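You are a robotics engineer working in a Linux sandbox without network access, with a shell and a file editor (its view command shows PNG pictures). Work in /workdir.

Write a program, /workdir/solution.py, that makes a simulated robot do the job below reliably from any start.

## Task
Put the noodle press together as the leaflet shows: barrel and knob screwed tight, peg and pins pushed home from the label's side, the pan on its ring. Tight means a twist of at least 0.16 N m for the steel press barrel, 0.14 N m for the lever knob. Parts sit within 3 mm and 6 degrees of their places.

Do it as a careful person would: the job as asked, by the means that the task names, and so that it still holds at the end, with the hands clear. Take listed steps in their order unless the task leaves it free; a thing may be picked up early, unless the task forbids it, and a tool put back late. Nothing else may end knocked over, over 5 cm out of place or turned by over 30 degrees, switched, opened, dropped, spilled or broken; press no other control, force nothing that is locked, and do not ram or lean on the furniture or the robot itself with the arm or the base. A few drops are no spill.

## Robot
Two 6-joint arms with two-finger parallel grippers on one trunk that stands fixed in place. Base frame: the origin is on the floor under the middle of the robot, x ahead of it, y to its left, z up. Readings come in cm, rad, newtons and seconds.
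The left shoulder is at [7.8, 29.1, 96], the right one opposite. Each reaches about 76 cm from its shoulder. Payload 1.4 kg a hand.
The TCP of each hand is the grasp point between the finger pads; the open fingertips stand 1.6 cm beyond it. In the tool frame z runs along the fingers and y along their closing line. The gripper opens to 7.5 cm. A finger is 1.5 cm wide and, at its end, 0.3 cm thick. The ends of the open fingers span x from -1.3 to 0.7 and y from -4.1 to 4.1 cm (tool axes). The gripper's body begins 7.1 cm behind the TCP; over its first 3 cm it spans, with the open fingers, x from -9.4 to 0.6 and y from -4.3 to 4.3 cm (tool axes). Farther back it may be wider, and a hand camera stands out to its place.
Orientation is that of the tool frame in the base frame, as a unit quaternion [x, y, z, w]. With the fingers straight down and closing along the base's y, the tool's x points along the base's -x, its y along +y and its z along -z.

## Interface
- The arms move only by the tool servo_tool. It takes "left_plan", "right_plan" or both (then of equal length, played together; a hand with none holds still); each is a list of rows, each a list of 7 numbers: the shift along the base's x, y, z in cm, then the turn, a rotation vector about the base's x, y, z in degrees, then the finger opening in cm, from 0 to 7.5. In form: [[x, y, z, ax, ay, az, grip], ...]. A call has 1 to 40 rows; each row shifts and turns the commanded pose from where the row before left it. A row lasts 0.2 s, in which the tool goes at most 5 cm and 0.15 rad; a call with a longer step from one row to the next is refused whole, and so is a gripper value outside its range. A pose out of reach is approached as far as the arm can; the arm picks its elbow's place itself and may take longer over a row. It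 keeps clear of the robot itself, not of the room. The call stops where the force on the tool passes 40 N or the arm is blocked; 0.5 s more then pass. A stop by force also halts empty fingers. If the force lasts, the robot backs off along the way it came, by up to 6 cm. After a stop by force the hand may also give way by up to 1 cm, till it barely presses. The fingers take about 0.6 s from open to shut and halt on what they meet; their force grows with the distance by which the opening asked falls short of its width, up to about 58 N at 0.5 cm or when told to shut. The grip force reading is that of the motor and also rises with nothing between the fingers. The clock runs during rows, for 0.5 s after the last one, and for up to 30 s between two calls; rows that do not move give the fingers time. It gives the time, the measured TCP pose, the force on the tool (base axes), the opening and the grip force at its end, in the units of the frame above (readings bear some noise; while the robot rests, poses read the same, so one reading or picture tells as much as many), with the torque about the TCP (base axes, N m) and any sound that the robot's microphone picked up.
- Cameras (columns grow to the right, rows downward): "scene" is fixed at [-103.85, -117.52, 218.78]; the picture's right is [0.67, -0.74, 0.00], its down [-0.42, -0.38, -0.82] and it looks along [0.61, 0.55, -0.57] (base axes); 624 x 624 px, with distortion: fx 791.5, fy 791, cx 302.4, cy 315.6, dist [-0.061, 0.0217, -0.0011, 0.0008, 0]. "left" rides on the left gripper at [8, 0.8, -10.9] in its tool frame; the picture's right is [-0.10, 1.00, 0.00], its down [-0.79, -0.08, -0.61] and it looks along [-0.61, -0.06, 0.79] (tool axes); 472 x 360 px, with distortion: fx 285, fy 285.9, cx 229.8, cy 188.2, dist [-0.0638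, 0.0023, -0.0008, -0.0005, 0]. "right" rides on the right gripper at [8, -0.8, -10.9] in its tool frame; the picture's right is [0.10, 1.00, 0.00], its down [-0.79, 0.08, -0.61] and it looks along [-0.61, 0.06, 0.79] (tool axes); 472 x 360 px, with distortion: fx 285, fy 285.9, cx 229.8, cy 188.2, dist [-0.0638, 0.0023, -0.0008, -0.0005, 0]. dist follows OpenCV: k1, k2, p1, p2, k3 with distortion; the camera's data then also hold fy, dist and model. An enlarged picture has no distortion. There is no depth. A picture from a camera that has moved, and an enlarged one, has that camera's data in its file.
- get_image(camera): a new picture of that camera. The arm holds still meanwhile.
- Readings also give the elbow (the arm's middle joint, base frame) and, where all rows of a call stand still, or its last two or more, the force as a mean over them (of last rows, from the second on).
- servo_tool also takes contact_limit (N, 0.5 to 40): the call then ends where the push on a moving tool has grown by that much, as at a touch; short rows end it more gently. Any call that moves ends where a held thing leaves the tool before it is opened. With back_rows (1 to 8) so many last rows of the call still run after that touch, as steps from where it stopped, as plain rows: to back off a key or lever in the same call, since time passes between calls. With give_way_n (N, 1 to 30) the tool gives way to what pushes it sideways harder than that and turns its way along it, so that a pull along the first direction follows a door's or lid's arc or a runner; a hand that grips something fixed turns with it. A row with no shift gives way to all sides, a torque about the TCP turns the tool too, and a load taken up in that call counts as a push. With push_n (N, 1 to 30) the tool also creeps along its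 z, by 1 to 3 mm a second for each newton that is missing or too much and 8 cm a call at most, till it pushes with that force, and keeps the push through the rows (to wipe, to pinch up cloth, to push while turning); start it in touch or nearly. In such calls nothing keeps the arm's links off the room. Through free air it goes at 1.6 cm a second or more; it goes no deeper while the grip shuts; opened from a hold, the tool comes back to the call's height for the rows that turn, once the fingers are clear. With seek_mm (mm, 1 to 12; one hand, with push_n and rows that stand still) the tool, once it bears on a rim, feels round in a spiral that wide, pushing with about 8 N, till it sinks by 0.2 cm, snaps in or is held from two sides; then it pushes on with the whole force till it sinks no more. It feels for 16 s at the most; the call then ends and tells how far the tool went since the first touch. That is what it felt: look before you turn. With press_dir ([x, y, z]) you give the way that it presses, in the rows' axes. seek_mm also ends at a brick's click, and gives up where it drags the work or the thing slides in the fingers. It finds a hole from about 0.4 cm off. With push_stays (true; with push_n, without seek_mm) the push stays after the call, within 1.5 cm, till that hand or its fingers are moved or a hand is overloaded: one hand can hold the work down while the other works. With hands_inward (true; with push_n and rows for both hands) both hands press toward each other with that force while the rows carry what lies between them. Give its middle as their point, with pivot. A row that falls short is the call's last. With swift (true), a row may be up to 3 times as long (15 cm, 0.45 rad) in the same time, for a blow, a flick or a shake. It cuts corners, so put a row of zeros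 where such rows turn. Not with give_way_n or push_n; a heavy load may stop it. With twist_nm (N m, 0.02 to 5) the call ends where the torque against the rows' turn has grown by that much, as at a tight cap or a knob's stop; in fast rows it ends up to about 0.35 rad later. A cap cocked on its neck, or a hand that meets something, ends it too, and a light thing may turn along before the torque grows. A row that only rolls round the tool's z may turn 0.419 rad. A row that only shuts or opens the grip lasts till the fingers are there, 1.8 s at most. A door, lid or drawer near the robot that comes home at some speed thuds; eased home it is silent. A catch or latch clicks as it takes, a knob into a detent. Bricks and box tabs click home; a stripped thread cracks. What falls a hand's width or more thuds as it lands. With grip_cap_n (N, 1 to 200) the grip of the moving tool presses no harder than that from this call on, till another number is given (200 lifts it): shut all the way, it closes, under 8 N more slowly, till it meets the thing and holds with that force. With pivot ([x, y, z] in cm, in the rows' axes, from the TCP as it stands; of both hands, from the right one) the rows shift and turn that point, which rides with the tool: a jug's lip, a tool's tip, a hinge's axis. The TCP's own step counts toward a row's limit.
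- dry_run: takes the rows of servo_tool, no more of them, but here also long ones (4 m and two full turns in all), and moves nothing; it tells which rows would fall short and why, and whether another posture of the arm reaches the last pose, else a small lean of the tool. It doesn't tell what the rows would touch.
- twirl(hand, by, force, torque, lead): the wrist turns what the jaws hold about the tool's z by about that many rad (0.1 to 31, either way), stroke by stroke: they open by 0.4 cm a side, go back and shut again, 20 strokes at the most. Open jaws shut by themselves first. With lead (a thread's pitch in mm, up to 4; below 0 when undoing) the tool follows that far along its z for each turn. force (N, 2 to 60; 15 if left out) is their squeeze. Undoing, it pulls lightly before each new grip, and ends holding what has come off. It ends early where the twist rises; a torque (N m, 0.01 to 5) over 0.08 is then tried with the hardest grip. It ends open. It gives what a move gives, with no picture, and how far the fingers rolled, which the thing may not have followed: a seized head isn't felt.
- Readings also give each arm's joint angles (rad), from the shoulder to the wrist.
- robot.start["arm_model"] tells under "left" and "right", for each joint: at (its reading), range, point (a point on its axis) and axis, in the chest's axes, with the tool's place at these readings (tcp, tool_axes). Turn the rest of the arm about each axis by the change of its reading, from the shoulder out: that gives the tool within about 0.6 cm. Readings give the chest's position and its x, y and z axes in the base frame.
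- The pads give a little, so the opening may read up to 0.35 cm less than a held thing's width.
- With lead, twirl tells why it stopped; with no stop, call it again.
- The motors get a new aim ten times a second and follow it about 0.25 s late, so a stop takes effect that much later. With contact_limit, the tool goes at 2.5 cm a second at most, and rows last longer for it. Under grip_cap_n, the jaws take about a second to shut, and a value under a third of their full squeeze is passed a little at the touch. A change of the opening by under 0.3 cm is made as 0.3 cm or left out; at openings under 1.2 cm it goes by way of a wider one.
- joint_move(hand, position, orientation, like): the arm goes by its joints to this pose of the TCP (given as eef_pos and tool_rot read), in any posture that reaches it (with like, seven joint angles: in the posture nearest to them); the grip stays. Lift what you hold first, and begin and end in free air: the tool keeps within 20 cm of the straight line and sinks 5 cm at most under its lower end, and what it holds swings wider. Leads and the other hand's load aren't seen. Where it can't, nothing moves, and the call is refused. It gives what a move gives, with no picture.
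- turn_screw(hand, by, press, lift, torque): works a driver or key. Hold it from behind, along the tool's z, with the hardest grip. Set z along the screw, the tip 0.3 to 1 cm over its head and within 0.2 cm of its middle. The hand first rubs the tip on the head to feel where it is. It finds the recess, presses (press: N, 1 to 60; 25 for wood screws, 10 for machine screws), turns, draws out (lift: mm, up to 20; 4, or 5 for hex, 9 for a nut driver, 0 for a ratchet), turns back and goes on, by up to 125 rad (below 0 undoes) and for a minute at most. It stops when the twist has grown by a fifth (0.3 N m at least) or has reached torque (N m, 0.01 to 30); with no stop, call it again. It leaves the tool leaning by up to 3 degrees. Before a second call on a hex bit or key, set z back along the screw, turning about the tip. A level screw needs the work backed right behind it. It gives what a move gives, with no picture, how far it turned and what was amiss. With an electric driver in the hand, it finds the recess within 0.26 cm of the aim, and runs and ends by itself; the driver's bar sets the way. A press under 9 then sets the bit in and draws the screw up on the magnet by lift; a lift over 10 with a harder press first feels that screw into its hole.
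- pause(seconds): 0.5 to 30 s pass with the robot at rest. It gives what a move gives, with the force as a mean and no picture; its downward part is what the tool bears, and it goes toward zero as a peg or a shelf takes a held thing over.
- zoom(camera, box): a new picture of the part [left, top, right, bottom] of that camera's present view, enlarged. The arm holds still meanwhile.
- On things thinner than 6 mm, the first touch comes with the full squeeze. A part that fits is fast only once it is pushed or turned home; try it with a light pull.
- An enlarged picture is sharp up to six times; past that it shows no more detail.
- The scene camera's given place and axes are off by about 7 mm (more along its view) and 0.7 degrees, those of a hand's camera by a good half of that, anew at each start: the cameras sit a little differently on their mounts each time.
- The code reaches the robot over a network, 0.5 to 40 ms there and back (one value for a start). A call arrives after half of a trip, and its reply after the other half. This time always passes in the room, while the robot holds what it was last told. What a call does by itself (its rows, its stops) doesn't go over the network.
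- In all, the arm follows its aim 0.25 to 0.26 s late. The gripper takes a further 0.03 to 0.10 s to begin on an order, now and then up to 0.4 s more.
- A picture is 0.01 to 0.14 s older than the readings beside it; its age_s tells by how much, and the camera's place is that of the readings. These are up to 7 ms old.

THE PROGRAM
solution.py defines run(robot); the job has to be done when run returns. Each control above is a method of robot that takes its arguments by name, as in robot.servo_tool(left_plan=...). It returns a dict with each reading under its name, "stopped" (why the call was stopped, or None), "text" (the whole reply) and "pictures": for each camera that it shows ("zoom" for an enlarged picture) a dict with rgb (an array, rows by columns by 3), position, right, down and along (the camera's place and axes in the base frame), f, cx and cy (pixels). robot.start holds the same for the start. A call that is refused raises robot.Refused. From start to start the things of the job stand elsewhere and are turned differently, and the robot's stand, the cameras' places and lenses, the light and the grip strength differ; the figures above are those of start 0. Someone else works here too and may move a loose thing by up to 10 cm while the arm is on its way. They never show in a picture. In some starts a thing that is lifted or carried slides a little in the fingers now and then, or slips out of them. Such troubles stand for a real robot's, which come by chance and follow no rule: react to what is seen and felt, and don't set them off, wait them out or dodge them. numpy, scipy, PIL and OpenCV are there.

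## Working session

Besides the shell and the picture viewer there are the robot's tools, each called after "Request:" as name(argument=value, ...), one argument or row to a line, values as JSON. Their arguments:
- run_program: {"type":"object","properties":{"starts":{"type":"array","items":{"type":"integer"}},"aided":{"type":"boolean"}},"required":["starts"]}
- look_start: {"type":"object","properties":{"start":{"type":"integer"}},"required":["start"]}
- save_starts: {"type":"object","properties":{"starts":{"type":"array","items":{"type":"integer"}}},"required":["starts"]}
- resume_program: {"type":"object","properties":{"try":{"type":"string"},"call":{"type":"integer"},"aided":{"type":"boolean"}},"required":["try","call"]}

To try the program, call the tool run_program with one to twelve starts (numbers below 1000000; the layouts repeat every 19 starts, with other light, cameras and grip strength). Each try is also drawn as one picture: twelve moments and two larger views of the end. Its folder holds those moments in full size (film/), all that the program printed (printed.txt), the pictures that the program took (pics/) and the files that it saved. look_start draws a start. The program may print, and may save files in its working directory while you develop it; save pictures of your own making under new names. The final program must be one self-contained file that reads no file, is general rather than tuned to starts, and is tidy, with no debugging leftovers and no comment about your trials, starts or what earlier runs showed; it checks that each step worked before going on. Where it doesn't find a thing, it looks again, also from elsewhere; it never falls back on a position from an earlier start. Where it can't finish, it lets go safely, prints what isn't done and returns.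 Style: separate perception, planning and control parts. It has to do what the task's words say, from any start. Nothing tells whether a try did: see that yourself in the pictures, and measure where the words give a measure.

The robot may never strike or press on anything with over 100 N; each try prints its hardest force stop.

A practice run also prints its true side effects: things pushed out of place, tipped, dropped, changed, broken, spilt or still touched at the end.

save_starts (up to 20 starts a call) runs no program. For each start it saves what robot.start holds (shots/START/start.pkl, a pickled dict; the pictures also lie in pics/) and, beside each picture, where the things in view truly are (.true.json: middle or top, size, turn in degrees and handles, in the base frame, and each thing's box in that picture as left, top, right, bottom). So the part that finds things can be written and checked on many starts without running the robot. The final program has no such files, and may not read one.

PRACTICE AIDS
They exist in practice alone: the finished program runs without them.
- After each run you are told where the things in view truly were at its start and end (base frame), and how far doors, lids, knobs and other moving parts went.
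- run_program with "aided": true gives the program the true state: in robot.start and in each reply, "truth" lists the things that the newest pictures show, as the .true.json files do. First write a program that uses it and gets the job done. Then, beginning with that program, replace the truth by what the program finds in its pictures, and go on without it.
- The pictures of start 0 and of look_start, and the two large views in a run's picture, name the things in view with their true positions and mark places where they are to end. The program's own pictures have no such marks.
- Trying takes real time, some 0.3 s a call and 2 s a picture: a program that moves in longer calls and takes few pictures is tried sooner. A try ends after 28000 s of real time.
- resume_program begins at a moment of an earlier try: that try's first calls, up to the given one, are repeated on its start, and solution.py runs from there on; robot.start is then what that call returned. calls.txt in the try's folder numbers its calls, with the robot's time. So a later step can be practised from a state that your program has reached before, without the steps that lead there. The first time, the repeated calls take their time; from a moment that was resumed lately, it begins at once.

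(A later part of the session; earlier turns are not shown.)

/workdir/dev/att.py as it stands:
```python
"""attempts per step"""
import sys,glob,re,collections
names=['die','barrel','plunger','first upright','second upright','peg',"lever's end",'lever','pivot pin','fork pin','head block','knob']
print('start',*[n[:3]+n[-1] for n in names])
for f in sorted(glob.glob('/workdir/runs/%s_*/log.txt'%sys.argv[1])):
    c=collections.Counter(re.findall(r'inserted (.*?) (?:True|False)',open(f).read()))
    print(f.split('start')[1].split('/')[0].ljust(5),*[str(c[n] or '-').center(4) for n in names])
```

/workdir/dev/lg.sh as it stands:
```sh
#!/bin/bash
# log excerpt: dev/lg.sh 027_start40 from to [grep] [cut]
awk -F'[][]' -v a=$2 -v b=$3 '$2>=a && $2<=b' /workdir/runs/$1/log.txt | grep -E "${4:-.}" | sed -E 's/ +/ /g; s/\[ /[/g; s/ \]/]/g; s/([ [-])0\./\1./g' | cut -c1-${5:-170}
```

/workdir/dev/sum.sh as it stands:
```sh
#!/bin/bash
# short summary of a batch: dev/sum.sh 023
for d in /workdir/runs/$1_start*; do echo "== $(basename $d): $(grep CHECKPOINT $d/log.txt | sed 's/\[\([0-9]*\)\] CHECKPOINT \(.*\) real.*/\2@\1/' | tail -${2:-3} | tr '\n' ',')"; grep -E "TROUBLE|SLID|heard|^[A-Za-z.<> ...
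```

Request:
run_program(
  starts=[81,82,83,84,85,86,87,88,89,90,91,92],
)

```text
start 81: the program ran to its end; ended at 1936 s after 1123 calls; force stops 0; side effects: none; picture: runs/041_start81/film.png
truly, at the start (base frame, cm): noodle press stand middle [58.1, 21.0, 83.9], turned 87.0 degrees; brass noodle die middle [32.1, 48.2, 75.2], turned 176.0 degrees; forked plunger middle [68.6, 52.8, 79.0], turned -170.0 degrees; press upright middle [48.6, 2.2, 82.5], turned 148.0 degrees; press upright middle [44.9, 10.2, 82.5], turned -44.0 degrees; head block middle [75.1, -16.1, 74.9], turned -87.0 degrees; press lever middle [36.7, 17.8, 75.3], turned -97.0 degrees; long wooden peg middle [29.6, -6.4, 74.6], turned 47.0 degrees; red-headed steel pin middle [46.3, -18.7, 74.6], turned 14.0 degrees; red-headed steel pin middle [53.6, -29.9, 74.6], turned -36.0 degrees; small noodle pan middle [49.4, 53.7, 76.0], turned -57.0 degrees; steel press barrel middle [32.6, 55.8, 76.5], turned 177.0 degrees; lever knob middle [38.5, -29.4, 75.7], turned -91.0 degrees
truly, at the end (base frame, cm): noodle press stand middle [41.6, 22.3, 83.9], turned -156.0 degrees; brass noodle die middle [37.9, 20.6, 85.9], turned -36.0 degrees; forked plunger middle [38.0, 20.6, 90.0], turned -157.0 degrees; press upright middle [49.5, 27.8, 91.0], turned -156.0 degrees; press upright middle [51.0, 24.5, 91.0], turned 24.0 degrees; head block middle [50.3, 26.2, 98.4], turned -156.0 degrees; press lever middle [38.6, 21.0, 93.8], turned -156.0 degrees; long wooden peg middle [50.0, 26.8, 84.0], turned -156.0 degrees; red-headed steel pin middle [38.0, 20.5, 93.8], turned -155.0 degrees; red-headed steel pin middle [50.0, 26.9, 93.8], turned -156.0 degrees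; small noodle pan middle [36.3, 24.2, 77.6], turned -156.0 degrees; steel press barrel middle [37.9, 20.6, 89.0], turned 130.0 degrees; lever knob middle [27.2, 15.9, 95.8], turned 24.0 degrees; pin rest middle [39.5, -10.0, 75.0], turned -90.0 degrees; slotted block middle [57.0, -7.0, 75.3], turned -90.0 degrees
Stuck('no view for the left camera')
END 1123 12

start 82: the program ran to its end; ended at 2126 s after 1198 calls; force stops 0; side effects: none; picture: runs/041_start82/film.png
truly, at the start (base frame, cm): noodle press stand middle [52.0, 23.8, 83.9], turned -94.0 degrees; brass noodle die middle [28.7, 19.8, 75.2], turned 119.0 degrees; forked plunger middle [36.1, 65.8, 79.0], turned -17.0 degrees; press upright middle [29.2, -4.5, 82.5], turned 93.0 degrees; press upright middle [49.9, -11.5, 82.5], turned -154.0 degrees; head block middle [74.6, -9.6, 74.9], turned -159.0 degrees; press lever middle [37.8, 44.0, 75.3], turned 91.0 degrees; long wooden peg middle [32.8, -21.0, 74.6], turned 119.0 degrees; red-headed steel pin middle [36.2, 21.8, 74.6], turned 150.0 degrees; red-headed steel pin middle [52.3, -20.3, 74.6], turned -78.0 degrees; small noodle pan middle [64.8, 61.7, 76.0], turned -74.0 degrees; steel press barrel middle [31.5, 57.5, 76.5], turned -113.0 degrees; lever knob middle [36.6, -28.8, 75.7], turned 76.0 degrees; pin rest middle [34.5, -5.0, 75.0], turned -90.0 degrees; slotted block middle [52.0, -2.0, 75.3], turned -90.0 degrees
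truly, at the end (base frame, cm): noodle press stand middle [42.2, 23.2, 83.9], turned -158.0 degrees; brass noodle die middle [38.5, 21.7, 85.9], turned -99.0 degrees; forked plunger middle [38.5, 21.7, 90.0], turned 22.0 degrees; press upright middle [51.7, 25.1, 91.0], turned -158.0 degrees; press upright middle [50.3, 28.4, 91.0], turned -158.0 degrees; head block middle [51.0, 26.8, 98.4], turned -158.0 degrees; press lever middle [39.1, 22.0, 93.8], turned -158.0 degrees; long wooden peg middle [50.7, 27.4, 84.0], turned -158.0 degrees; red-headed steel pin middle [38.5, 21.6, 93.7], turned -158.0 degrees; small noodle pan middle [36.9, 25.0, 77.6], turned -157.0 degrees; steel press barrel middle [38.5, 21.7, 89.0], turned 27.0 degrees; lever knob middle [27.6, 17.4, 95.8], turned 140.0 degrees
END 1198 12

start 83: the program ran to its end; ended at 1878 s after 1048 calls; force stops 0; side effects: none; picture: runs/041_start83/film.png
truly, at the start (base frame, cm): noodle press stand middle [54.3, 26.0, 83.9], turned -91.0 degrees; brass noodle die middle [48.4, 45.5, 75.2], turned -9.0 degrees; forked plunger middle [38.1, 58.0, 79.0], turned 164.0 degrees; press upright middle [67.1, -22.0, 82.5], turned 57.0 degrees; press upright middle [29.6, -11.0, 82.5], turned 147.0 degrees; head block middle [73.2, -7.9, 74.9], turned -122.0 degrees; press lever middle [34.8, 23.2, 75.3], turned -128.0 degrees; long wooden peg middle [34.6, 6.2, 75.6], turned -76.0 degrees; red-headed steel pin middle [40.8, -24.2, 74.6], turned -149.0 degrees; red-headed steel pin middle [25.4, 5.2, 74.6], turned 16.0 degrees; small noodle pan middle [71.0, 60.3, 76.0], turned 163.0 degrees; steel press barrel middle [39.7, 42.1, 76.5], turned 150.0 degrees; lever knob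 middle [40.4, -16.3, 75.7], turned -119.0 degrees; pin rest middle [34.9, 1.1, 75.0], turned -76.0 degrees; slotted block middle [52.0, -2.0, 75.3], turned -90.0 degrees
truly, at the end (base frame, cm): noodle press stand middle [41.2, 23.3, 83.9], turned -157.0 degrees; brass noodle die middle [37.5, 21.7, 85.9], turned -157.0 degrees; forked plunger middle [37.5, 21.7, 90.0], turned -158.0 degrees; press upright middle [49.3, 28.6, 91.0], turned 23.0 degrees; press upright middle [50.7, 25.3, 91.0], turned -157.0 degrees; head block middle [50.0, 27.0, 98.4], turned -157.0 degrees; press lever middle [38.2, 21.9, 93.8], turned -157.0 degrees; long wooden peg middle [49.7, 27.6, 84.0], turned -157.0 degrees; red-headed steel pin middle [37.6, 21.6, 93.7], turned -158.0 degrees; red-headed steel pin middle [49.7, 27.6, 93.8], turned -156.0 degrees; small noodle pan middle [36.0, 25.2, 77.6], turned -157.0 degrees; steel press barrel middle [37.5, 21.7, 89.0], turned -124.0 degrees; slotted block middle [52.0, -2.0, 75.3], turned -90.0 degrees
Stuck('no view for the left camera')
END 1048 12

start 84: the program ran to its end; ended at 2369 s after 1381 calls; force stops 0; side effects: none; picture: runs/041_start84/film.png
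truly, at the start (base frame, cm): noodle press stand middle [53.6, 27.6, 83.9], turned -64.0 degrees; brass noodle die middle [55.8, 51.9, 75.2], turned 43.0 degrees; forked plunger middle [30.3, 50.0, 79.0], turned 106.0 degrees; press upright middle [56.8, -14.8, 82.5], turned -55.0 degrees; press upright middle [39.6, -3.2, 82.5], turned -72.0 degrees; head block middle [70.3, -6.4, 74.9], turned -94.0 degrees; press lever middle [31.9, 32.7, 75.3], turned -111.0 degrees; long wooden peg middle [27.1, 11.2, 74.6], turned 22.0 degrees; red-headed steel pin middle [37.4, -11.4, 74.6], turned 77.0 degrees; red-headed steel pin middle [45.4, -12.7, 74.6], turned 23.0 degrees; small noodle pan middle [64.1, 70.0, 76.0], turned 15.0 degrees; steel press barrel middle [35.1, 60.7, 76.5], turned -120.0 degrees; lever knob middle [37.0, -18.4, 75.7], turned 77.0 degrees; pin rest middle [34.5, 0.0, 75.0], turned -90.0 degrees; slotted block middle [45.7, 0.6, 75.3], turned -70.0 degrees
truly, at the end (base frame, cm): noodle press stand middle [41.2, 22.8, 83.9], turned -158.0 degrees; brass noodle die middle [37.5, 21.2, 85.9], turned -98.0 degrees; forked plunger middle [37.5, 21.2, 90.0], turned 23.0 degrees; press upright middle [49.3, 28.1, 91.0], turned 23.0 degrees; press upright middle [50.7, 24.7, 91.0], turned 22.0 degrees; head block middle [49.9, 26.4, 98.4], turned -157.0 degrees; press lever middle [38.1, 21.5, 93.8], turned -157.0 degrees; long wooden peg middle [49.7, 27.1, 84.0], turned -158.0 degrees; red-headed steel pin middle [37.6, 21.1, 93.8], turned -157.0 degrees; red-headed steel pin middle [49.7, 27.1, 93.8], turned -157.0 degrees; small noodle pan middle [64.7, 73.9, 76.0], turned 4.0 degrees; steel press barrel middle [37.5, 21.2, 89.0], turned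 -158.0 degrees; lever knob middle [26.7, 16.7, 95.8], turned -153.0 degrees
Stuck('the pan is not where it was')
END 1381 11

start 85: the program ran to its end; ended at 1928 s after 1096 calls; force stops 0; side effects: none; picture: runs/041_start85/film.png
truly, at the start (base frame, cm): noodle press stand middle [54.4, 28.2, 83.9], turned -91.0 degrees; brass noodle die middle [58.7, 52.4, 75.2], turned -169.0 degrees; forked plunger middle [41.3, 37.8, 79.0], turned -4.0 degrees; press upright middle [69.9, 16.9, 82.5], turned 119.0 degrees; press upright middle [68.6, 23.1, 82.5], turned -12.0 degrees; head block middle [53.1, -12.0, 74.9], turned 174.0 degrees; press lever middle [36.4, 55.6, 75.3], turned 81.0 degrees; long wooden peg middle [46.5, -14.6, 74.6], turned -12.0 degrees; red-headed steel pin middle [33.7, -14.1, 74.6], turned 108.0 degrees; red-headed steel pin middle [33.7, -5.1, 74.6], turned -165.0 degrees; small noodle pan middle [54.1, 71.3, 76.0], turned -75.0 degrees; steel press barrel middle [66.9, 55.2, 76.5], turned 18.0 degrees; lever knob middle [34.3, 20.0, 75.7], turned 87.0 degrees; pin rest middle [39.5, 0.0, 75.0], turned -90.0 degrees; slotted block middle [57.0, 3.0, 75.3], turned -90.0 degrees
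truly, at the end (base frame, cm): noodle press stand middle [40.4, 23.0, 83.9], turned -157.0 degrees; brass noodle die middle [36.7, 21.4, 85.9], turned 82.0 degrees; press upright middle [48.4, 28.3, 91.0], turned 23.0 degrees; press upright middle [49.9, 25.0, 91.0], turned 23.0 degrees; head block middle [49.1, 26.6, 98.4], turned 23.0 degrees; press lever middle [37.4, 21.7, 93.8], turned -157.0 degrees; long wooden peg middle [48.8, 27.4, 84.0], turned -157.0 degrees; red-headed steel pin middle [48.8, 27.3, 93.8], turned -156.0 degrees; small noodle pan middle [35.1, 24.8, 77.6], turned -157.0 degrees; steel press barrel middle [36.7, 21.4, 89.0], turned 14.0 degrees; lever knob middle [25.9, 16.8, 95.8], turned -109.0 degrees; pin rest middle [39.5, 0.0, 75.0], turned -90.0 degrees; slotted block middle [57.0, 3.0, 75.3], turned -90.0 degrees
Stuck('no view for the left camera')
END 1096 12

start 86: the program ran to its end; ended at 3569 s after 1978 calls; force stops 0; side effects: np knob on the floor; picture: runs/041_start86/film.png
truly, at the start (base frame, cm): noodle press stand middle [53.1, 27.5, 83.9], turned 90.0 degrees; brass noodle die middle [31.7, 48.5, 75.2], turned -51.0 degrees; forked plunger middle [63.6, 47.4, 79.0], turned 168.0 degrees; press upright middle [40.0, 9.2, 82.5], turned 103.0 degrees; press upright middle [54.6, -24.5, 82.5], turned 16.0 degrees; head block middle [63.7, -16.4, 74.9], turned -133.0 degrees; press lever middle [27.2, 18.1, 75.3], turned -90.0 degrees; long wooden peg middle [34.9, 4.3, 74.6], turned 93.0 degrees; red-headed steel pin middle [36.9, -7.7, 75.6], turned -83.0 degrees; red-headed steel pin middle [37.7, -20.0, 74.6], turned 109.0 degrees; small noodle pan middle [50.0, 58.2, 76.0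], turned -89.0 degrees; steel press barrel middle [39.1, 32.8, 76.5], turned 110.0 degrees; lever knob middle [47.2, -16.0, 75.7], turned -63.0 degrees; pin rest middle [37.4, -7.7, 75.0], turned -83.0 degrees
truly, at the end (base frame, cm): noodle press stand middle [41.5, 22.1, 83.9], turned -152.0 degrees; brass noodle die middle [38.0, 20.2, 85.9], turned -152.0 degrees; forked plunger middle [38.0, 20.2, 90.0], turned -152.0 degrees; press upright middle [50.7, 24.9, 91.0], turned -152.0 degrees; press upright middle [49.0, 28.1, 91.0], turned 28.0 degrees; head block middle [49.9, 26.5, 98.4], turned -152.0 degrees; press lever middle [38.5, 20.6, 93.8], turned -152.0 degrees; long wooden peg middle [49.5, 27.2, 84.0], turned -152.0 degrees; red-headed steel pin middle [49.5, 27.1, 93.8], turned -152.0 degrees; red-headed steel pin middle [38.1, 20.1, 93.8], turned -152.0 degrees; small noodle pan middle [50.0, 58.2, 76.0], turned -89.0 degrees; steel press barrel middle [38.0, 20.2, 89.0], turned -70.0 degrees; lever knob middle [26.7, 37.6, 1.5], turned -88.0 degrees
Stuck("can't find the knob")
END 1978 10

start 87: the program ran to its end; ended at 1967 s after 1115 calls; force stops 0; side effects: none; picture: runs/041_start87/film.png
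truly, at the start (base frame, cm): noodle press stand middle [45.0, 14.5, 83.9], turned -91.0 degrees; brass noodle die middle [57.7, 25.8, 75.2], turned -74.0 degrees; forked plunger middle [43.8, 43.6, 79.0], turned -164.0 degrees; press upright middle [54.1, -23.5, 82.5], turned 98.0 degrees; press upright middle [58.1, 7.4, 82.5], turned -131.0 degrees; head block middle [42.3, -28.3, 74.9], turned 106.0 degrees; press lever middle [30.4, 21.6, 75.3], turned -93.0 degrees; long wooden peg middle [36.0, -10.5, 74.6], turned 25.0 degrees; red-headed steel pin middle [59.1, -30.1, 74.6], turned 117.0 degrees; red-headed steel pin middle [20.0, -13.0, 74.6], turned -176.0 degrees; small noodle pan middle [35.3, 57.0, 76.0], turned 131.0 degrees; steel press barrel middle [62.8, 41.6, 76.5], turned 130.0 degrees; lever knob middle [57.2, -16.5, 75.7], turned -39.0 degrees; pin rest middle [29.5, -15.0, 75.0], turned -90.0 degrees
truly, at the end (base frame, cm): noodle press stand middle [41.2, 22.5, 83.9], turned -158.0 degrees; brass noodle die middle [37.5, 21.0, 85.9], turned -97.0 degrees; forked plunger middle [37.5, 21.0, 90.0], turned -159.0 degrees; press upright middle [49.3, 27.8, 91.0], turned -158.0 degrees; press upright middle [50.7, 24.4, 91.0], turned -158.0 degrees; head block middle [50.0, 26.1, 98.4], turned 22.0 degrees; press lever middle [38.1, 21.3, 93.8], turned -158.0 degrees; long wooden peg middle [49.7, 26.8, 84.0], turned -158.0 degrees; red-headed steel pin middle [49.7, 26.8, 93.8], turned -158.0 degrees; red-headed steel pin middle [37.6, 20.9, 93.7], turned -159.0 degrees; small noodle pan middle [36.0, 24.5, 77.6], turned -158.0 degrees; steel press barrel middle [37.5, 21.0, 89.0], turned -25.0 degrees; lever knob middle [26.6, 16.7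, 95.8], turned 62.0 degrees; slotted block middle [47.0, -12.0, 75.3], turned -90.0 degrees
Stuck('no view for the left camera')
END 1115 12

start 88: the program ran to its end; ended at 1937 s after 1082 calls; force stops 0; side effects: none; picture: runs/041_start88/film.png
truly, at the start (base frame, cm): noodle press stand middle [50.5, 18.0, 83.9], turned -90.0 degrees; brass noodle die middle [28.8, 38.2, 75.2], turned -154.0 degrees; forked plunger middle [39.3, 27.8, 79.0], turned -13.0 degrees; press upright middle [63.7, -0.9, 82.5], turned -150.0 degrees; press upright middle [66.0, 14.2, 82.5], turned -99.0 degrees; head block middle [64.5, -24.5, 74.9], turned -14.0 degrees; press lever middle [30.3, 18.9, 75.3], turned -102.0 degrees; long wooden peg middle [39.0, 17.5, 74.6], turned -171.0 degrees; red-headed steel pin middle [44.7, -24.1, 74.6], turned -43.0 degrees; red-headed steel pin middle [27.1, -5.4, 74.6], turned -123.0 degrees; small noodle pan middle [53.7, 45.9, 76.0], turned -20.0 degrees; steel press barrel middle [38.9, 50.2, 76.5], turned 56.0 degrees; lever knob middle [26.4, -18.4, 75.7], turned 130.0 degrees; pin rest middle [34.5, -10.0, 75.0], turned -90.0 degrees; slotted block middle [52.0, -7.0, 75.3], turned -90.0 degrees
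truly, at the end (base frame, cm): noodle press stand middle [41.0, 23.1, 83.9], turned -158.0 degrees; brass noodle die middle [37.3, 21.6, 85.9], turned 22.0 degrees; forked plunger middle [37.3, 21.6, 90.0], turned 22.0 degrees; press upright middle [49.2, 28.3, 91.0], turned -158.0 degrees; press upright middle [50.5, 25.0, 91.0], turned -158.0 degrees; head block middle [49.8, 26.6, 98.4], turned 22.0 degrees; press lever middle [38.0, 21.9, 93.8], turned -158.0 degrees; long wooden peg middle [49.6, 27.3, 84.0], turned -158.0 degrees; red-headed steel pin middle [37.3, 21.5, 93.8], turned -159.0 degrees; red-headed steel pin middle [49.5, 27.3, 93.8], turned -158.0 degrees; small noodle pan middle [35.8, 25.0, 77.6], turned -158.0 degrees; steel press barrel middle [37.3, 21.6, 89.0], turned -147.0 degrees; lever knob middle [26.4, 17.3, 95.8], turned 160.0 degrees
END 1082 12

start 89: the program ran to its end; ended at 1914 s after 1075 calls; force stops 0; side effects: none; picture: runs/041_start89/film.png
truly, at the start (base frame, cm): noodle press stand middle [44.8, 19.9, 83.9], turned 90.0 degrees; brass noodle die middle [42.4, 45.4, 75.2], turned 114.0 degrees; forked plunger middle [59.3, 55.3, 79.0], turned -69.0 degrees; press upright middle [40.6, 0.2, 82.5], turned -169.0 degrees; press upright middle [61.9, 5.6, 82.5], turned 159.0 degrees; head block middle [53.7, -10.8, 74.9], turned -100.0 degrees; press lever middle [60.3, 29.8, 75.3], turned 88.0 degrees; long wooden peg middle [31.8, 16.5, 74.6], turned -8.0 degrees; red-headed steel pin middle [32.3, -17.5, 74.6], turned -10.0 degrees; small noodle pan middle [45.3, 57.2, 76.0], turned 89.0 degrees; steel press barrel middle [30.9, 52.8, 76.5], turned -25.0 degrees; lever knob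 middle [28.3, 2.9, 75.7], turned -84.0 degrees; pin rest middle [34.5, -5.0, 75.0], turned -90.0 degrees
truly, at the end (base frame, cm): noodle press stand middle [42.0, 22.0, 83.9], turned -152.0 degrees; brass noodle die middle [38.5, 20.1, 85.9], turned 148.0 degrees; forked plunger middle [38.5, 20.1, 90.0], turned 28.0 degrees; press upright middle [51.2, 24.9, 91.0], turned -152.0 degrees; press upright middle [49.5, 28.1, 91.0], turned -151.0 degrees; head block middle [50.4, 26.6, 98.4], turned -151.0 degrees; press lever middle [39.2, 20.4, 93.8], turned -152.0 degrees; long wooden peg middle [50.0, 27.1, 84.0], turned -152.0 degrees; red-headed steel pin middle [38.6, 19.9, 93.8], turned -152.0 degrees; red-headed steel pin middle [50.0, 27.2, 93.8], turned -151.0 degrees; small noodle pan middle [36.6, 23.4, 77.6], turned -152.0 degrees; steel press barrel middle [38.5, 20.1, 89.0], turned 34.0 degrees; lever knob middle [28.2, 14.5, 95.8], turned 42.0 degrees
END 1075 12

start 90: the program ran to its end; ended at 1902 s after 1028 calls; force stops 0; side effects: np peg is still touched; picture: runs/041_start90/film.png
truly, at the start (base frame, cm): noodle press stand middle [48.1, 32.6, 83.9], turned 0.0 degrees; brass noodle die middle [35.3, 65.5, 75.2], turned -70.0 degrees; forked plunger middle [46.1, 57.3, 79.0], turned 173.0 degrees; press upright middle [43.0, 14.5, 82.5], turned -179.0 degrees; press upright middle [51.6, 19.3, 82.5], turned 9.0 degrees; head block middle [61.0, 12.1, 74.9], turned 9.0 degrees; press lever middle [50.1, 48.2, 75.3], turned 16.0 degrees; long wooden peg middle [31.7, 10.8, 74.6], turned -85.0 degrees; red-headed steel pin middle [46.5, -7.2, 74.6], turned -69.0 degrees; red-headed steel pin middle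 [46.0, -15.0, 74.6], turned 38.0 degrees; small noodle pan middle [50.2, 74.4, 76.0], turned 110.0 degrees; steel press barrel middle [30.8, 46.1, 76.5], turned 177.0 degrees; lever knob middle [65.1, -9.6, 75.7], turned 42.0 degrees; pin rest middle [29.5, 0.0, 75.0], turned -90.0 degrees; slotted block middle [47.0, 3.0, 75.3], turned -90.0 degrees
truly, at the end (base frame, cm): noodle press stand middle [40.9, 23.0, 83.9], turned -159.0 degrees; brass noodle die middle [37.2, 21.6, 85.9], turned -160.0 degrees; forked plunger middle [37.2, 21.6, 90.0], turned -159.0 degrees; press upright middle [49.1, 28.2, 91.0], turned -159.0 degrees; press upright middle [50.4, 24.8, 91.0], turned 22.0 degrees; head block middle [61.0, 12.1, 74.9], turned 9.0 degrees; press lever middle [23.8, 69.1, 75.3], turned -86.0 degrees; red-headed steel pin middle [46.5, -7.2, 74.6], turned -69.0 degrees; red-headed steel pin middle [46.0, -15.0, 74.6], turned 38.0 degrees; small noodle pan middle [50.8, 81.3, 76.0], turned 113.0 degrees; steel press barrel middle [37.2, 21.6, 89.0], turned -57.0 degrees; lever knob middle [65.1, -9.6, 75.7], turned 42.0 degrees
Stuck('missed the peg')
END 1028 5

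start 91: the program ran to its end; ended at 2024 s after 1185 calls; force stops 0; side effects: none; picture: runs/041_start91/film.png
truly, at the start (base frame, cm): noodle press stand middle [52.1, 24.1, 83.9], turned 91.0 degrees; brass noodle die middle [30.9, 12.7, 75.2], turned -130.0 degrees; forked plunger middle [22.5, 40.3, 79.0], turned 56.0 degrees; press upright middle [34.2, -25.3, 82.5], turned -36.0 degrees; press upright middle [33.1, 4.2, 82.5], turned -46.0 degrees; head block middle [58.2, -15.7, 74.9], turned -16.0 degrees; press lever middle [38.7, 52.4, 75.3], turned 49.0 degrees; long wooden peg middle [35.8, -14.6, 74.6], turned -174.0 degrees; red-headed steel pin middle [22.6, 6.1, 74.6], turned 18.0 degrees; red-headed steel pin middle [41.3, -24.6, 74.6], turned 110.0 degrees; small noodle pan middle [60.1, 56.2, 76.0], turned 153.0 degrees; steel press barrel middle [32.3, 33.7, 76.5], turned -48.0 degrees; lever knob middle [56.4, -6.3, 75.7], turned -96.0 degrees; pin rest middle [29.5, -10.0, 75.0], turned -90.0 degrees; slotted block middle [47.0, -7.0, 75.3], turned -90.0 degrees
truly, at the end (base frame, cm): noodle press stand middle [40.9, 23.1, 83.9], turned -156.0 degrees; brass noodle die middle [37.2, 21.5, 85.9], turned 23.0 degrees; forked plunger middle [37.3, 21.5, 90.0], turned 23.0 degrees; press upright middle [48.8, 28.7, 91.0], turned 24.0 degrees; press upright middle [50.3, 25.4, 91.0], turned 24.0 degrees; head block middle [49.6, 27.0, 98.4], turned -156.0 degrees; press lever middle [37.9, 21.8, 93.8], turned -156.0 degrees; red-headed steel pin middle [49.1, 27.9, 93.8], turned -153.0 degrees; red-headed steel pin middle [37.3, 21.4, 93.8], turned -156.0 degrees; small noodle pan middle [35.8, 24.8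, 77.6], turned -157.0 degrees; steel press barrel middle [37.2, 21.5, 89.0], turned 10.0 degrees; lever knob middle [26.6, 16.7, 95.8], turned -75.0 degrees; slotted block middle [47.0, -7.0, 75.3], turned -90.0 degrees; pin rest middle [29.5, -10.0, 75.0], turned -90.0 degrees; noodle press leaflet middle [75.3, 14.9, 87.3], turned -86.0 degrees
Stuck('no view for the left camera')
END 1185 12

start 92: the program ran to its end; ended at 1987 s after 1151 calls; force stops 0; side effects: none; picture: runs/041_start92/film.png
truly, at the start (base frame, cm): noodle press stand middle [51.2, 23.5, 83.9], turned 40.0 degrees; brass noodle die middle [33.8, 50.8, 75.2], turned 117.0 degrees; forked plunger middle [27.9, 65.5, 79.0], turned -18.0 degrees; press upright middle [30.0, -20.6, 82.5], turned -173.0 degrees; press upright middle [48.9, -8.7, 82.5], turned -163.0 degrees; head block middle [49.6, -20.5, 74.9], turned -47.0 degrees; press lever middle [31.2, 24.8, 75.3], turned -92.0 degrees; long wooden peg middle [28.1, -8.2, 74.6], turned -176.0 degrees; red-headed steel pin middle [27.5, 18.6, 74.6], turned 1.0 degrees; red-headed steel pin middle [41.8, -14.4, 74.6], turned 13.0 degrees; small noodle pan middle [63.2, 60.3, 76.0], turned 48.0 degrees; steel press barrel middle [44.3, 44.6, 76.5], turned 78.0 degrees; lever knob middle [70.3, -6.9, 75.7], turned 176.0 degrees; pin rest middle [34.5, -5.0, 75.0], turned -90.0 degrees; slotted block middle [52.0, -2.0, 75.3], turned -90.0 degrees
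truly, at the end (base frame, cm): noodle press stand middle [40.1, 22.7, 83.9], turned -155.0 degrees; brass noodle die middle [36.5, 21.0, 85.9], turned -95.0 degrees; forked plunger middle [36.5, 21.0, 90.0], turned 24.0 degrees; press upright middle [47.9, 28.4, 91.0], turned -155.0 degrees; press upright middle [49.5, 25.1, 91.0], turned -155.0 degrees; head block middle [48.7, 26.8, 98.4], turned 25.0 degrees; press lever middle [37.1, 21.3, 93.8], turned -155.0 degrees; long wooden peg middle [48.4, 27.4, 84.0], turned -155.0 degrees; red-headed steel pin middle [48.4, 27.4, 93.8], turned -154.0 degrees; red-headed steel pin middle [36.6, 20.9, 93.8], turned -155.0 degrees; small noodle pan middle [34.8, 24.4, 77.6], turned -155.0 degrees; steel press barrel middle [36.5, 21.0, 89.0], turned 89.0 degrees; lever knob middle [25.8, 16.1, 95.8], turned 149.0 degrees
END 1151 12
```

```bash
cd /workdir; ls runs/041_start91 | grep -v "^fit_\|^ck_"; python3 dev/att.py 041; bash dev/sum.sh 041 2 14 130 | grep -v "^$" | head -120
```

```text
calls.txt
film
film.png
log.txt
moves.pkl
pics
printed.txt
solution.py
start diee barl plur firt sect pegg levd levr pivn forn heak knob
81     1    1    1    1    1    1    1    1    1    1    2    1  
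82     1    1    1    1    1    3    1    4    1    1    1    1  
83     1    1    1    1    1    2    1    2    2    1    1    1  
84     2    1    1    2    1    1    1    1    1    1    1    3  
85     1    1    1    2    1    1    1    1    1    1    1    2  
86     1    1    1    1    1    1    1    1    1    1    1    -  
87     1    1    1    1    1    1    1    3    2    1    1    1  
88     1    1    1    1    1    1    1    1    1    1    1    1  
89     1    1    1    1    1    1    1    4    1    1    1    1  
90     1    1    1    1    1    -    -    -    -    -    -    -  
91     1    1    1    1    2    1    1    7    1    1    1    1  
92     1    1    1    3    1    1    1    1    1    1    1    1  
== 041_start81: knob@1088,pan@1121,
[184] TROUBLE the barrel is not where it was
<run_path>.Stuck: no view for the left camera
== 041_start82: knob@1150,pan@1192,
[74] TROUBLE the lever has moved
[77] TROUBLE the lever has moved
[98] TROUBLE the leaflet is not where it was
[118] TROUBLE the lever is not where it was
[826] SLID pin 0.76 0.79 [-0.53  0.03  0.43 -0.    0.04 -0.  ] down [0.11 0.01 0.99]
== 041_start83: knob@991,pan@1047,
[612] SLID pin 0.59 0.7 [ 0.28  0.06 -0.5  -0.    0.02 -0.01] down [-0.16  0.88  0.44]
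[1001] SLID pan 0.71 0.8 [-0.14  0.1  -0.08 -0.06 -0.01  0.07] down [0.77 0.01 0.64]
<run_path>.Stuck: no view for the left camera
== 041_start84: head block@876,knob@1103,
[115] TROUBLE the stand is not where it was
[828] SLID head 0.86 1.25 [ 0.12 -0.02  0.2  -0.    0.16  0.  ] down [0.76 0.01 0.65]
[886] TROUBLE the right arm has not arrived
[904] TROUBLE the knob sits badly in the fingers
[1114] TROUBLE the pan is not where it was
[1141] TROUBLE the pan is not where it was
[1169] TROUBLE the pan is not where it was
[1198] TROUBLE the pan is not where it was
[1226] TROUBLE the pan is not where it was
[1253] TROUBLE the pan is not where it was
[1281] TROUBLE the pan is not where it was
[1308] TROUBLE the pan is not where it was
[1335] TROUBLE the pan is not where it was
[1362] TROUBLE the pan is not where it was
== 041_start85: knob@1060,pan@1095,
[152] SLID die 0.69 1.25 [ 0.53  0.01  1.11 -0.   -0.01  0.01] down [0.49 0.01 0.87]
[179] TROUBLE the barrel is not where it was
[644] SLID pin 0.79 1.23 [-0.46 -0.02  0.51  0.    0.09  0.  ] down [-0.42  0.01  0.91]
<run_path>.Stuck: no view for the left camera
== 041_start86: fork pin@747,head block@808,
[640] TROUBLE stopped in row 29 (right hand): the held thing left the tool; the commanded pose is now the measured one
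[871] !! ['heard: thud'] None
[877] TROUBLE the knob has left the fingers
[892] TROUBLE the knob is not in the press
[1013] TROUBLE can't find the knob
[1136] TROUBLE can't find the knob
[1256] TROUBLE can't find the knob
[1375] TROUBLE can't find the knob
[1496] TROUBLE can't find the knob
[1616] TROUBLE can't find the knob
[1735] TROUBLE can't find the knob
[1856] TROUBLE can't find the knob
<run_path>.Stuck: can't find the knob
== 041_start87: knob@1064,pan@1114,
[580] TROUBLE the lever is off its seat
<run_path>.Stuck: no view for the left camera
== 041_start88: knob@1040,pan@1076,
[82] SLID pan 0.78 1.3 [ 0.24  0.05 -0.25 -0.   -0.08  0.  ] down [ 0.02 -0.01  1.  ]
[543] TROUBLE the lever is not where it was
[656] SLID pin 0.79 0.79 [-0.47 -0.02  0.22  0.    0.07  0.01] down [-0.24 -0.    0.97]
== 041_start89: knob@1017,pan@1070,
[103] TROUBLE the leaflet is not where it was
[733] TROUBLE the pin has moved
== 041_start90: first upright@499,second upright@543,
[145] SLID peg 0.79 0.79 [-0.4   0.06  0.08 -0.    0.06 -0.01] down [-0.23 -0.    0.97]
[214] TROUBLE stopped in row 7 (left hand): the held thing left the tool; the commanded pose is now the measured one
[238] TROUBLE the pan is not where it was
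[551] !! ['heard: thud'] stopped in row 6 (left hand): the held thing left the tool; the commanded pose is now the measured one
[551] TROUBLE stopped in row 6 (left hand): the held thing left the tool; the commanded pose is now the measured one
[602] TROUBLE the peg is not where it was
[702] TROUBLE can't find the peg
[834] TROUBLE can't find the peg
[955] TROUBLE can't find the peg
[991] TROUBLE missed the peg
[999] TROUBLE missed the peg
[1008] TROUBLE missed the peg
[1016] TROUBLE missed the peg
[1025] TROUBLE missed the peg
== 041_start91: knob@1122,pan@1183,
[320] SLID upright 0.77 0.9 [ 0.79  0.06 -0.41 -0.01 -0.   -0.  ] down [ 0.51 -0.03  0.86]
[661] TROUBLE the lever is off its seat
<run_path>.Stuck: no view for the left camera
== 041_start92: knob@1038,pan@1145,
[294] SLID plunger 0.7 1.01 [ 0.24 -0.01  0.55  0.   -0.07  0.01] down [ 0.49 -0.    0.87]
[1047] TROUBLE stopped in row 6 (left hand): the held thing left the tool; the commanded pose is now the measured one
[1077] SLID pan 0.52 0.95 [-0.16 -0.17 -0.06  0.07 -0.05 -0.07] down [ 0.65 -0.01  0.76]
[1093] SLID pan 0.72 1.09 [-0.66 -0.11 -0.06  0.06 -0.01 -0.04] down [ 0.52 -0.    0.86]
```

```bash
cd /workdir; cat dev/ups2.py; python3 dev/ups2.py 041 'lever' | cut -c1-200 | head -70
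```

```text
import re,glob,sys
import numpy as np
num=lambda s:[float(x) for x in re.findall(r'-?\d+\.?\d*(?:e-?\d+)?',s)]
for d in sorted(glob.glob('/workdir/runs/%s_start*'%sys.argv[1])):
    on=False
    for l in open(d+'/log.txt'):
        m=re.search(r'fetch (.*?) (left|right) \S+ (\[.*\])',l)
        if m:
            on=re.search(sys.argv[2],m[1])
            if on: print(d[-2:],m[1][:6],m[2][0],re.sub(r' +',' ',m[3]))
        if not on: continue
        w=l.split()
        if len(w)<3: continue
        if w[1]=='miss': miss=num(l)[1:]; feel=[]; push=None; st=None
        if w[1]=='feel': feel.append(num(l)[1:])
        if w[1]=='stirred': st=num(l)[1:]
        if w[1] in('push','seen'): push=num(l)[1:]
        if w[1]=='inserted':
            f=lambda v:' '.join('%3d'%round(100*x) for x in v)
            rim=min(feel,key=lambda v:abs(v[0]+.12)) if feel else [0]*5
            print('   ',w[-5][0]+w[-4][0],'ang',' '.join('%4.1f'%-x for x in miss[3:6]),'|rim',f(rim[2:]),'|end',f(feel[-1][2:]) if feel else '','|st '+f(st[1:]) if st else '','|in '+f(push[1:4])+' '+' '.join('%4.1f'%x for x in push[4:7]) if push else '')
        if w[1]=='CHECKPOINT': on=False
81 lever r [-0.77 0. -0.64]
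    TT ang  0.8  0.7  0.1 |rim   4   7 346 |end   5  -4 287  |in  11  11 -25  0.4 -0.4 -0.0
    TT ang -1.0  0.4 -0.0 |rim  62  10 265 |end  62   8 261 |st  60 -14 163 |in  53 -15 -14  0.3 -0.5  0.3
82 lever l [-0.17 0. -0.98]
    TT ang  0.0 -0.2 -0.0 |rim   8  -7 358 |end   5  -2 293  |in   9   6 -45  0.2 -0.1 -0.2
    FF ang -0.1  0.2 -0.7 |rim  40   1 280 |end  42   1 252 |st  43  10 246 
    FF ang -0.2  0.2 -0.0 |rim  57  -4 256 |end  58  -4 252 |st  50  -3 245 
    FF ang  0.2  1.2 -0.3 |rim  46  -4 263 |end  42 -10 256 |st  37 -14 250 
    TT ang -0.3 -1.3 -0.5 |rim  54  -5 280 |end  62  -4 199  |in   7 -11  -6  0.1  0.1 -0.2
83 lever l [-0.5 0. -0.87]
    TT ang  0.5 -0.0  0.3 |rim   0  12 308 |end  -2  14 284  |in  -4  -9  -6 -0.1  0.0  0.1
    FF ang  0.1 -0.3 -0.3 |rim  51  -7 265 |end  44  -7 263 |st  42  -7 258 
    TT ang  0.3 -0.1  0.5 |rim  45  -2 267 |end  45  -1 202  |in   4   3  -4  0.1 -0.1  0.2
84 lever l [-0.5 0. -0.87]
    TT ang -0.4  0.1 -0.0 |rim   3   0 330 |end   6  -5 294  |in -10  14  -7  0.4  0.1 -0.1
    TT ang -0.3 -0.5 -0.8 |rim  45  -5 258 |end  49   1 199  |in   7  -1  -5  0.1 -0.1 -0.2
85 lever l [-0.5 0. -0.87]
    TT ang  0.1  0.1 -0.4 |rim  -5   9 341 |end   1   7 293  |in  -9   2 -19  0.0  0.2 -0.0
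    TT ang  0.2  0.1 -0.1 |rim  47  -7 282 |end  51  -6 210  |in   4   1   2  0.1 -0.1  0.1
86 lever l [-0.34 0. -0.94]
    TT ang -0.6 -0.1  0.1 |rim   5  -3 361 |end  -2  -3 294  |in   6   5 -18  0.0  0.0 -0.2
    TT ang  0.1  0.1 -0.7 |rim  40  -3 274 |end  47   3 215  |in  24  -7  -9  0.2 -0.1 -0.5
87 lever l [-0.34 0. -0.94]
    TT ang -0.1 -0.0 -0.3 |rim  12   6 316 |end  11   9 277  |in  -3  -5 -15 -0.2  0.1 -0.2
    TT ang  0.1 -0.6  0.2 |rim  50   4 268 |end  52   1 204  |in  44  -7 -12 -0.2 -1.0 -0.2
    FF ang -0.2  0.1 -0.5 |rim  56 -11 279 |end  56 -11 259 |st  26  -2 228 
    TT ang -0.1 -0.2  0.0 |rim  46  -1 272 |end  38  -8 254 |st   2   0 153 |in  23   6  -1  0.3 -0.4 -0.3
88 lever l [-0.64 0. -0.77]
88 lever l [-0.64 0. -0.77]
    TT ang -0.0  0.1 -0.1 |rim  -9   5 300 |end -16   8 274  |in  36  10 -65 -1.0 -1.9 -0.3
    TT ang  0.1 -0.6  0.0 |rim  51   0 274 |end  54  -2 204  |in   2   8  -6  0.1 -0.1 -0.3
89 lever l [-0.5 0. -0.87]
    TT ang -0.0  0.1 -0.2 |rim   0   7 344 |end  -7   8 259  |in   3   3  24  0.1  0.0  0.1
    FF ang -0.4  0.0  0.5 |rim  41   1 270 |end  30   0 229 |st  27   7 230 
    FF ang -0.4  0.5  0.4 |rim  46  -2 272 |end  46   0 251 |st  19   0 218 
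    FF ang -0.3  1.0 -0.1 |rim  47 -10 278 |end  47 -12 252 |st  35 -12 241 
    TT ang  0.1 -0.2  0.7 |rim  39  -1 269 |end  41   4 194  |in  15   2 -11  0.0 -0.1  0.1
91 lever l [-0.34 0. -0.94]
    TT ang  0.1  0.3  0.5 |rim   7  -2 338 |end   2   3 253  |in  -3 -15  -1  0.1  0.1 -0.0
    FF ang -0.1  0.0 -0.2 |rim  29  10 268 |end  25  11 253 |st  24   7 253 
    FF ang  0.9 -0.1 -0.0 |rim  39   8 263 |end  36   3 261 |st  41  12 261 
    FF ang  0.2 -0.1  0.0 |rim  51  11 263 |end  51  13 263 |st  50  13 261 
    FF ang -0.4 -0.0 -0.1 |rim  57  -4 271 |end  52 -12 264 |st  46   0 258 
    TT ang -0.5  0.2 -0.2 |rim  24  11 261 |end  17  12 260 |st  54   1 201 |in  46   1   1 -0.3 -0.3 -0.1
    FF ang  0.2  0.6 -0.5 |rim  25  11 270 |end  27   9 262 |st  66   2 232 
    TT ang -0.1 -0.1 -0.2 |rim  47   6 286 |end  44   5 201  |in   4   4   0 -0.0  0.0 -0.1
92 lever l [-0.5 0. -0.87]
    TT ang -0.7  0.2 -0.0 |rim  -2   2 320 |end  -1   7 292  |in  10  -7 -45 -0.5 -0.5 -0.2
    TT ang -0.3 -1.3 -0.3 |rim  54  -1 272 |end  56  -5 207  |in   5  -5  -5  0.1  0.0 -0.0
```

```bash
cd /workdir; bash dev/lg.sh 041_start87 548 582 | grep -v "leads\|set_aim" | cut -c1-190;  bash dev/lg.sh 041_start91 630 662 | grep -v "leads\|set_aim" | cut -c1-190; bash dev/lg.sh 041_start91 560 630 'measure' | sed 's/stand.*part/part/; s/slack.*guides/guides/' | cut -c1-150
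```

```text
[548] push .0 at [-.05 -.12 1.66] [-.04 .15 .47] F [-5.25 2.99 1.79]
[549] push .0 at [-.02 .03 .49] [.26 .03 .08] F [-4.23 3.86 2.39]
[550] push .0 at [-.03 -.05 -.15] [-.2 .09 -.21] F [-4.56 2.58 1.99]
[550] inserted lever's end True True short by -.15
[557] measure [(0.72, 698), (0.64, 590), (0.73, 1713)] stand [.08 .1 .12 . -. -.] part [-.03 .02 -.01 -. . -.] slack [.03 -.12 .05 -. -. -.] guides [-.02 -.01 .01]
[560] miss [-.06 -.03 -.] [-.05 .58 -.19] line [.02 -.01 -1.] 1 .88
[561] feel -.21 -.0 [.5 -. 2.81]
[562] feel -.08 .06 [.5 .04 2.68]
[563] feel .19 -.0 [.49 .01 2.41]
[564] feel .36 .0 [.51 .03 2.24]
[565] feel .56 -.0 [.52 .01 2.04]
[566] push .0 at [.59 -. 1.09] [.15 -.32 -.06] F [-4.89 3.87 .5]
[567] push .5 at [.53 -.06 .78] [.2 -.5 -.48] F [2.96 -.16 7.9]
[568] push 4.2 at [.43 -.07 -.06] [-.12 -.91 -.25] F [1.9 .94 7.5]
[569] push 8.2 at [.44 -.07 -.12] [-.23 -.98 -.2] F [3.3 .14 10.4]
[570] snug [.33 -.07 .]
[570] inserted lever True True short by .0
[577] measure [(0.71, 505), (0.75, 584), (0.8, 1035)] stand [-. .01 .06 . -. -.] part [.38 -.05 .02 . . -.] slack [.04 -.09 .01 -. -. -.] guides [-. . .02]
[577] inspect lever .8 [.38 . .03] [.06 .05 -.22]
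[580] measure [(0.72, 830), (0.74, 855), (0.78, 1494)] stand [-. . .06 . -. -.] part [.39 -.05 .02 . . -.] slack [-. -.01 .04 . . -.] guides [-.01 -.01 .01]
[580] inspect lever .78 [.39 -.01 .02] [.09 .01 -.2]
[580] TROUBLE the lever is off its seat
[630] stirred .02 [.46 . 2.58]
[630] inserted lever False False short by 2.58
[637] hold lever .71 .09 [-.02 .02 .07 -.01 . .] down [.23 -.01 .97]
[637] measure [(0.7, 590), (0.67, 563), (0.74, 790)] stand [.03 -.03 .08 -. . -.] part [.02 .01 -.05 -. . .] slack [-.04 .09 .02 . . -.] guides [-.01 -.01 .01]
[643] measure [(0.67, 1169), (0.68, 1025), (0.71, 1571)] stand [-.01 .02 .09 -. . .] part [-.01 -.01 .01 -. -. .] slack [-.08 .11 .11 . . -.] guides [-.02 -.01 -.]
[643] miss [.06 -. .] [.45 -.22 .22] line [.03 -.02 -1.] 1 .86
[644] feel -.01 -.0 [.24 .11 2.61]
[645] feel -.01 .2 [.2 .1 2.61]
[646] feel -.0 .39 [.17 .12 2.6]
[647] stirred .59 [.54 .01 2.01]
[648] push .0 at [.61 -.01 .93] [.09 .19 .18] F [-5.1 2.81 .61]
[649] push .0 at [.45 .01 .04] [-.29 -.23 -.1] F [2.94 -1.52 2.49]
[650] push 4.0 at [.46 .01 .01] [-.31 -.26 -.14] F [1.85 -.05 6.5]
[651] snug [.22 .04 .04]
[651] inserted lever True True short by .04
[658] measure [(0.67, 588), (0.76, 510), (0.79, 720)] stand [-.07 -.02 .05 . . -.] part [.27 .05 .02 . -. -.01] slack [.02 .05 -.07 . . .] guides [.02 -.01 .03]
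[658] inspect lever .79 [.27 .19 .04] [.14 -.05 -.67]
[661] measure [(0.69, 829), (0.75, 739), (0.77, 1282)] stand [-.01 -.01 .05 . . .] part [.24 .05 . . . -.01] slack [.03 -.11 -.01 . -. .] guides [. -. .03]
[661] inspect lever .77 [.25 .19 .05] [.03 .02 -.67]
[661] TROUBLE the lever is off its seat
[566] measure [(0.71, 519), (0.68, 745), (0.75, 1588)] part [-.03 . .05 -. -. .] guides [. -.01 -.]
[581] measure [(0.75, 364), (0.72, 580), (0.82, 962)] part [.03 .01 -.08 -. -. .] guides [-. .02 .03]
[588] measure [(0.75, 682), (0.71, 1102), (0.8, 1928)] part [-. .01 -.01 -. . .] guides [-.01 .02 .03]
[600] measure [(0.74, 267), (0.69, 601), (0.81, 993)] part [.04 .02 -.14 -. -. .] guides [. .03 .03]
[607] measure [(0.74, 543), (0.67, 1151), (0.76, 2007)] part [.01 .03 .03 -. . -.] guides [-.01 .04 .03]
[619] measure [(0.75, 404), (0.7, 609), (0.81, 756)] part [.03 .01 -.09 -. . .] guides [.02 .01 .03]
[625] measure [(0.74, 854), (0.7, 1188), (0.8, 1616)] part [.01 .01 .01 -. . .] guides [.01 .01 .02]
```

```bash
cd /workdir; grep "CHECKPOINT" runs/041_start91/log.txt | tail -6;  bash dev/lg.sh 041_start91 745 850 | grep -v "leads\|set_aim" | sed 's/stand \[.*part/part/; s/slack.*guides/guides/' | cut -c1-175 | sed -n '/fetch pivot/,/CHECKPOINT/p'
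```

```text
[714] CHECKPOINT lever real 1565 s
[796] CHECKPOINT pivot pin real 1751 s
[888] CHECKPOINT fork pin real 1951 s
[947] CHECKPOINT head block real 2049 s
[1122] CHECKPOINT knob real 2810 s
[1183] CHECKPOINT pan real 2892 s
```

```bash
cd /workdir; cat > dev/lq.sh <<'E'
bash /workdir/dev/lg.sh "$1" $2 $3 "${4:-.}" 400 | grep -v "leads\|set_aim" | sed 's/stand \[.*part/part/; s/slack.*guides/guides/' | cut -c1-${5:-170}
E
cat dev/lg.sh; bash dev/lq.sh 041_start91 730 797
```

```text
#!/bin/bash
# log excerpt: dev/lg.sh 027_start40 from to [grep] [cut]
awk -F'[][]' -v a=$2 -v b=$3 '$2>=a && $2<=b' /workdir/runs/$1/log.txt | grep -E "${4:-.}" | sed -E 's/ +/ /g; s/\[ /[/g; s/ \]/]/g; s/([ [-])0\./\1./g' | cut -c1-${5:-170}
[732] hold pin .67 .44 [.07 .06 -.18 -. .04 -.] down [-.18 .85 .49]
[732] measure [(0.7, 535), (0.71, 418), (0.73, 409)] part [-.1 -.02 .19 . -.02 .] guides [.05 .04 .01]
[740] measure [(0.65, 1113), (0.69, 1188), (0.7, 860)] part [. -.02 -.01 . -.01 .] guides [.03 .04 -.03]
[745] miss [.03 -.01 .01] [-1.27 1.51 -1.06] line [.42 .91 -.] 1 1.19
[746] feel -.25 .0 [-.17 -5.85 -.08]
[747] feel .05 -.0 [-.03 -5.55 -.09]
[748] feel .18 .06 [.06 -5.42 -.1]
[749] feel .23 .22 [.09 -5.37 -.1]
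[750] feel .33 .32 [.12 -5.27 -.09]
[751] stirred .61 [.11 -4.99 .13]
[755] measure [(0.65, 595), (0.7, 975), (0.76, 421)] part [-.02 . .04 -. -. .] guides [.15 .14 .03]
[755] seen .49 [-.04 . -.04]
[758] backer [(0.72, 101), (0.0, 0), (0.0, 0), (0.0, 0), (0.66, 349), (0.75, 146), (0.0, 0), (0.78, 39)] [-.03 .07 .05 -. -.01 -.] [.77 -.64 . . . 1. -.64 -.77 .]
[761] drive .0 .0 at [-.23 -5.02 -.05] [-.17 -.23 .64] F [-.46 -2.08 2.41] back [.16 .19 .12] F [11.92 3.57 3.64]
[762] drive 2.0 .0 at [-.23 -4.89 -.05] [-.02 -.16 .77] F [-3.61 -4.31 1.23] back [.44 -.22 .13] F [3.83 2.27 2.08]
[763] drive 4.0 .0 at [.02 -4.4 -.01] [.11 -.13 -.02] F [-3.2 -4.6 .73] back [.53 -.33 .14] F [3.28 4.03 1.07]
[764] drive 4.0 .0 at [.04 -3.92 -.01] [.1 -.22 -.12] F [3.65 -6.16 -.5] back [.54 -.33 .13] F [8.91 5.19 2.65]
[765] drive 4.0 .0 at [-.01 -3.58 -.04] [.28 -.27 .04] F [4.34 -5.59 .7] back [.53 -.35 .12] F [11.94 7.15 2.33]
[766] drive 4.0 .0 at [-.08 -3.29 -.02] [.01 -.14 .24] F [3.7 -5.53 .1] back [.53 -.35 .12] F [12.03 7.1 1.83]
[767] drive 4.0 .0 at [-.06 -2.88 -.02] [.15 .01 -.07] F [3.29 -5.24 1.5] back [.53 -.35 .12] F [11.64 7.71 3.13]
[768] drive 4.0 .0 at [-.05 -2.53 -.11] [-.25 -.37 .2] F [-1.72 -4.94 -4.18] back [.53 -.35 .12] F [10.89 5.97 2.94]
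[769] drive 4.0 .0 at [-.09 -1.98 -.03] [.17 -.03 -.06] F [-1.75 -4.79 2.32] back [.53 -.35 .12] F [10.41 7.38 2.54]
[770] drive 4.0 .0 at [-.07 -1.59 -.08] [.07 -.08 .25] F [-6.28 -4.15 -2.66] back [.54 -.35 .12] F [11.09 6.43 2.94]
[771] drive 4.0 -.01 at [-.03 -1.22 -.06] [-.1 -.06 .35] F [-1.18 -5.18 -5.28] back [.54 -.36 .13] F [11.24 7.02 3.53]
[772] drive 4.0 -.05 at [-.03 -.71 -.03] [.09 .21 .25] F [3.1 -5.92 -.19] back [.54 -.35 .13] F [12.49 6.15 3.03]
[773] drive 4.0 -.05 at [-.02 -.32 -.02] [.24 .04 .47] F [2.42 -5.74 .01] back [.56 -.36 .13] F [12.36 6.86 3.33]
[774] drive 4.0 -.09 at [-.04 .04 -.04] [.04 -.16 .18] F [2.73 -5.76 .01] back [.56 -.37 .13] F [12.32 6.76 2.63]
[775] drive 4.0 -.15 at [-.07 .09 -.04] [-.12 -.06 .28] F [3.74 -5.44 .5] back [.53 -.34 .12] F [11.29 6.89 3.33]
[776] drive 6.0 -.15 at [-.06 .15 -.02] [-.09 -.02 .2] F [3.87 -8.66 .41] back [.6 -.45 .18] F [10.11 7.72 1.64]
[777] drive 8.0 -.53 at [-.08 .18 -.01] [-.03 .04 .14] F [3.01 -10.9 .72] back [.58 -.54 .16] F [13.53 11.8 2.51]
[778] drive 10.0 -1.3 at [-.06 .26 -.02] [.02 -.09 .04] F [3.39 -12.27 -.48] back [.62 -.59 .17] F [12.85 11.76 2.31]
[779] drive 12.0 -2.25 at [-.01 .28 -.02] [.01 -.02 -.07] F [-4.44 -10.72 -.95] back [.64 -.63 .17] F [12.54 14.3 3.91]
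[788] measure [(0.74, 230), (0.7, 839), (0.71, 32)] part [-.1 .03 .12 -. .04 -.] guides [-.05 .1 .02]
[788] inserted pivot pin True True short by .02
[796] measure [(0.71, 349), (0.72, 842), (0.87, 126)] part [.02 .14 -.01 . . -.] guides [.02 .11 .]
[796] inspect pivot pin .87 [.02 .12 -.01] [.2 . -.24]
[796] CHECKPOINT pivot pin real 1751 s
[796] relay pin right [39.1 6.01 2.13] 6.03 .0
```

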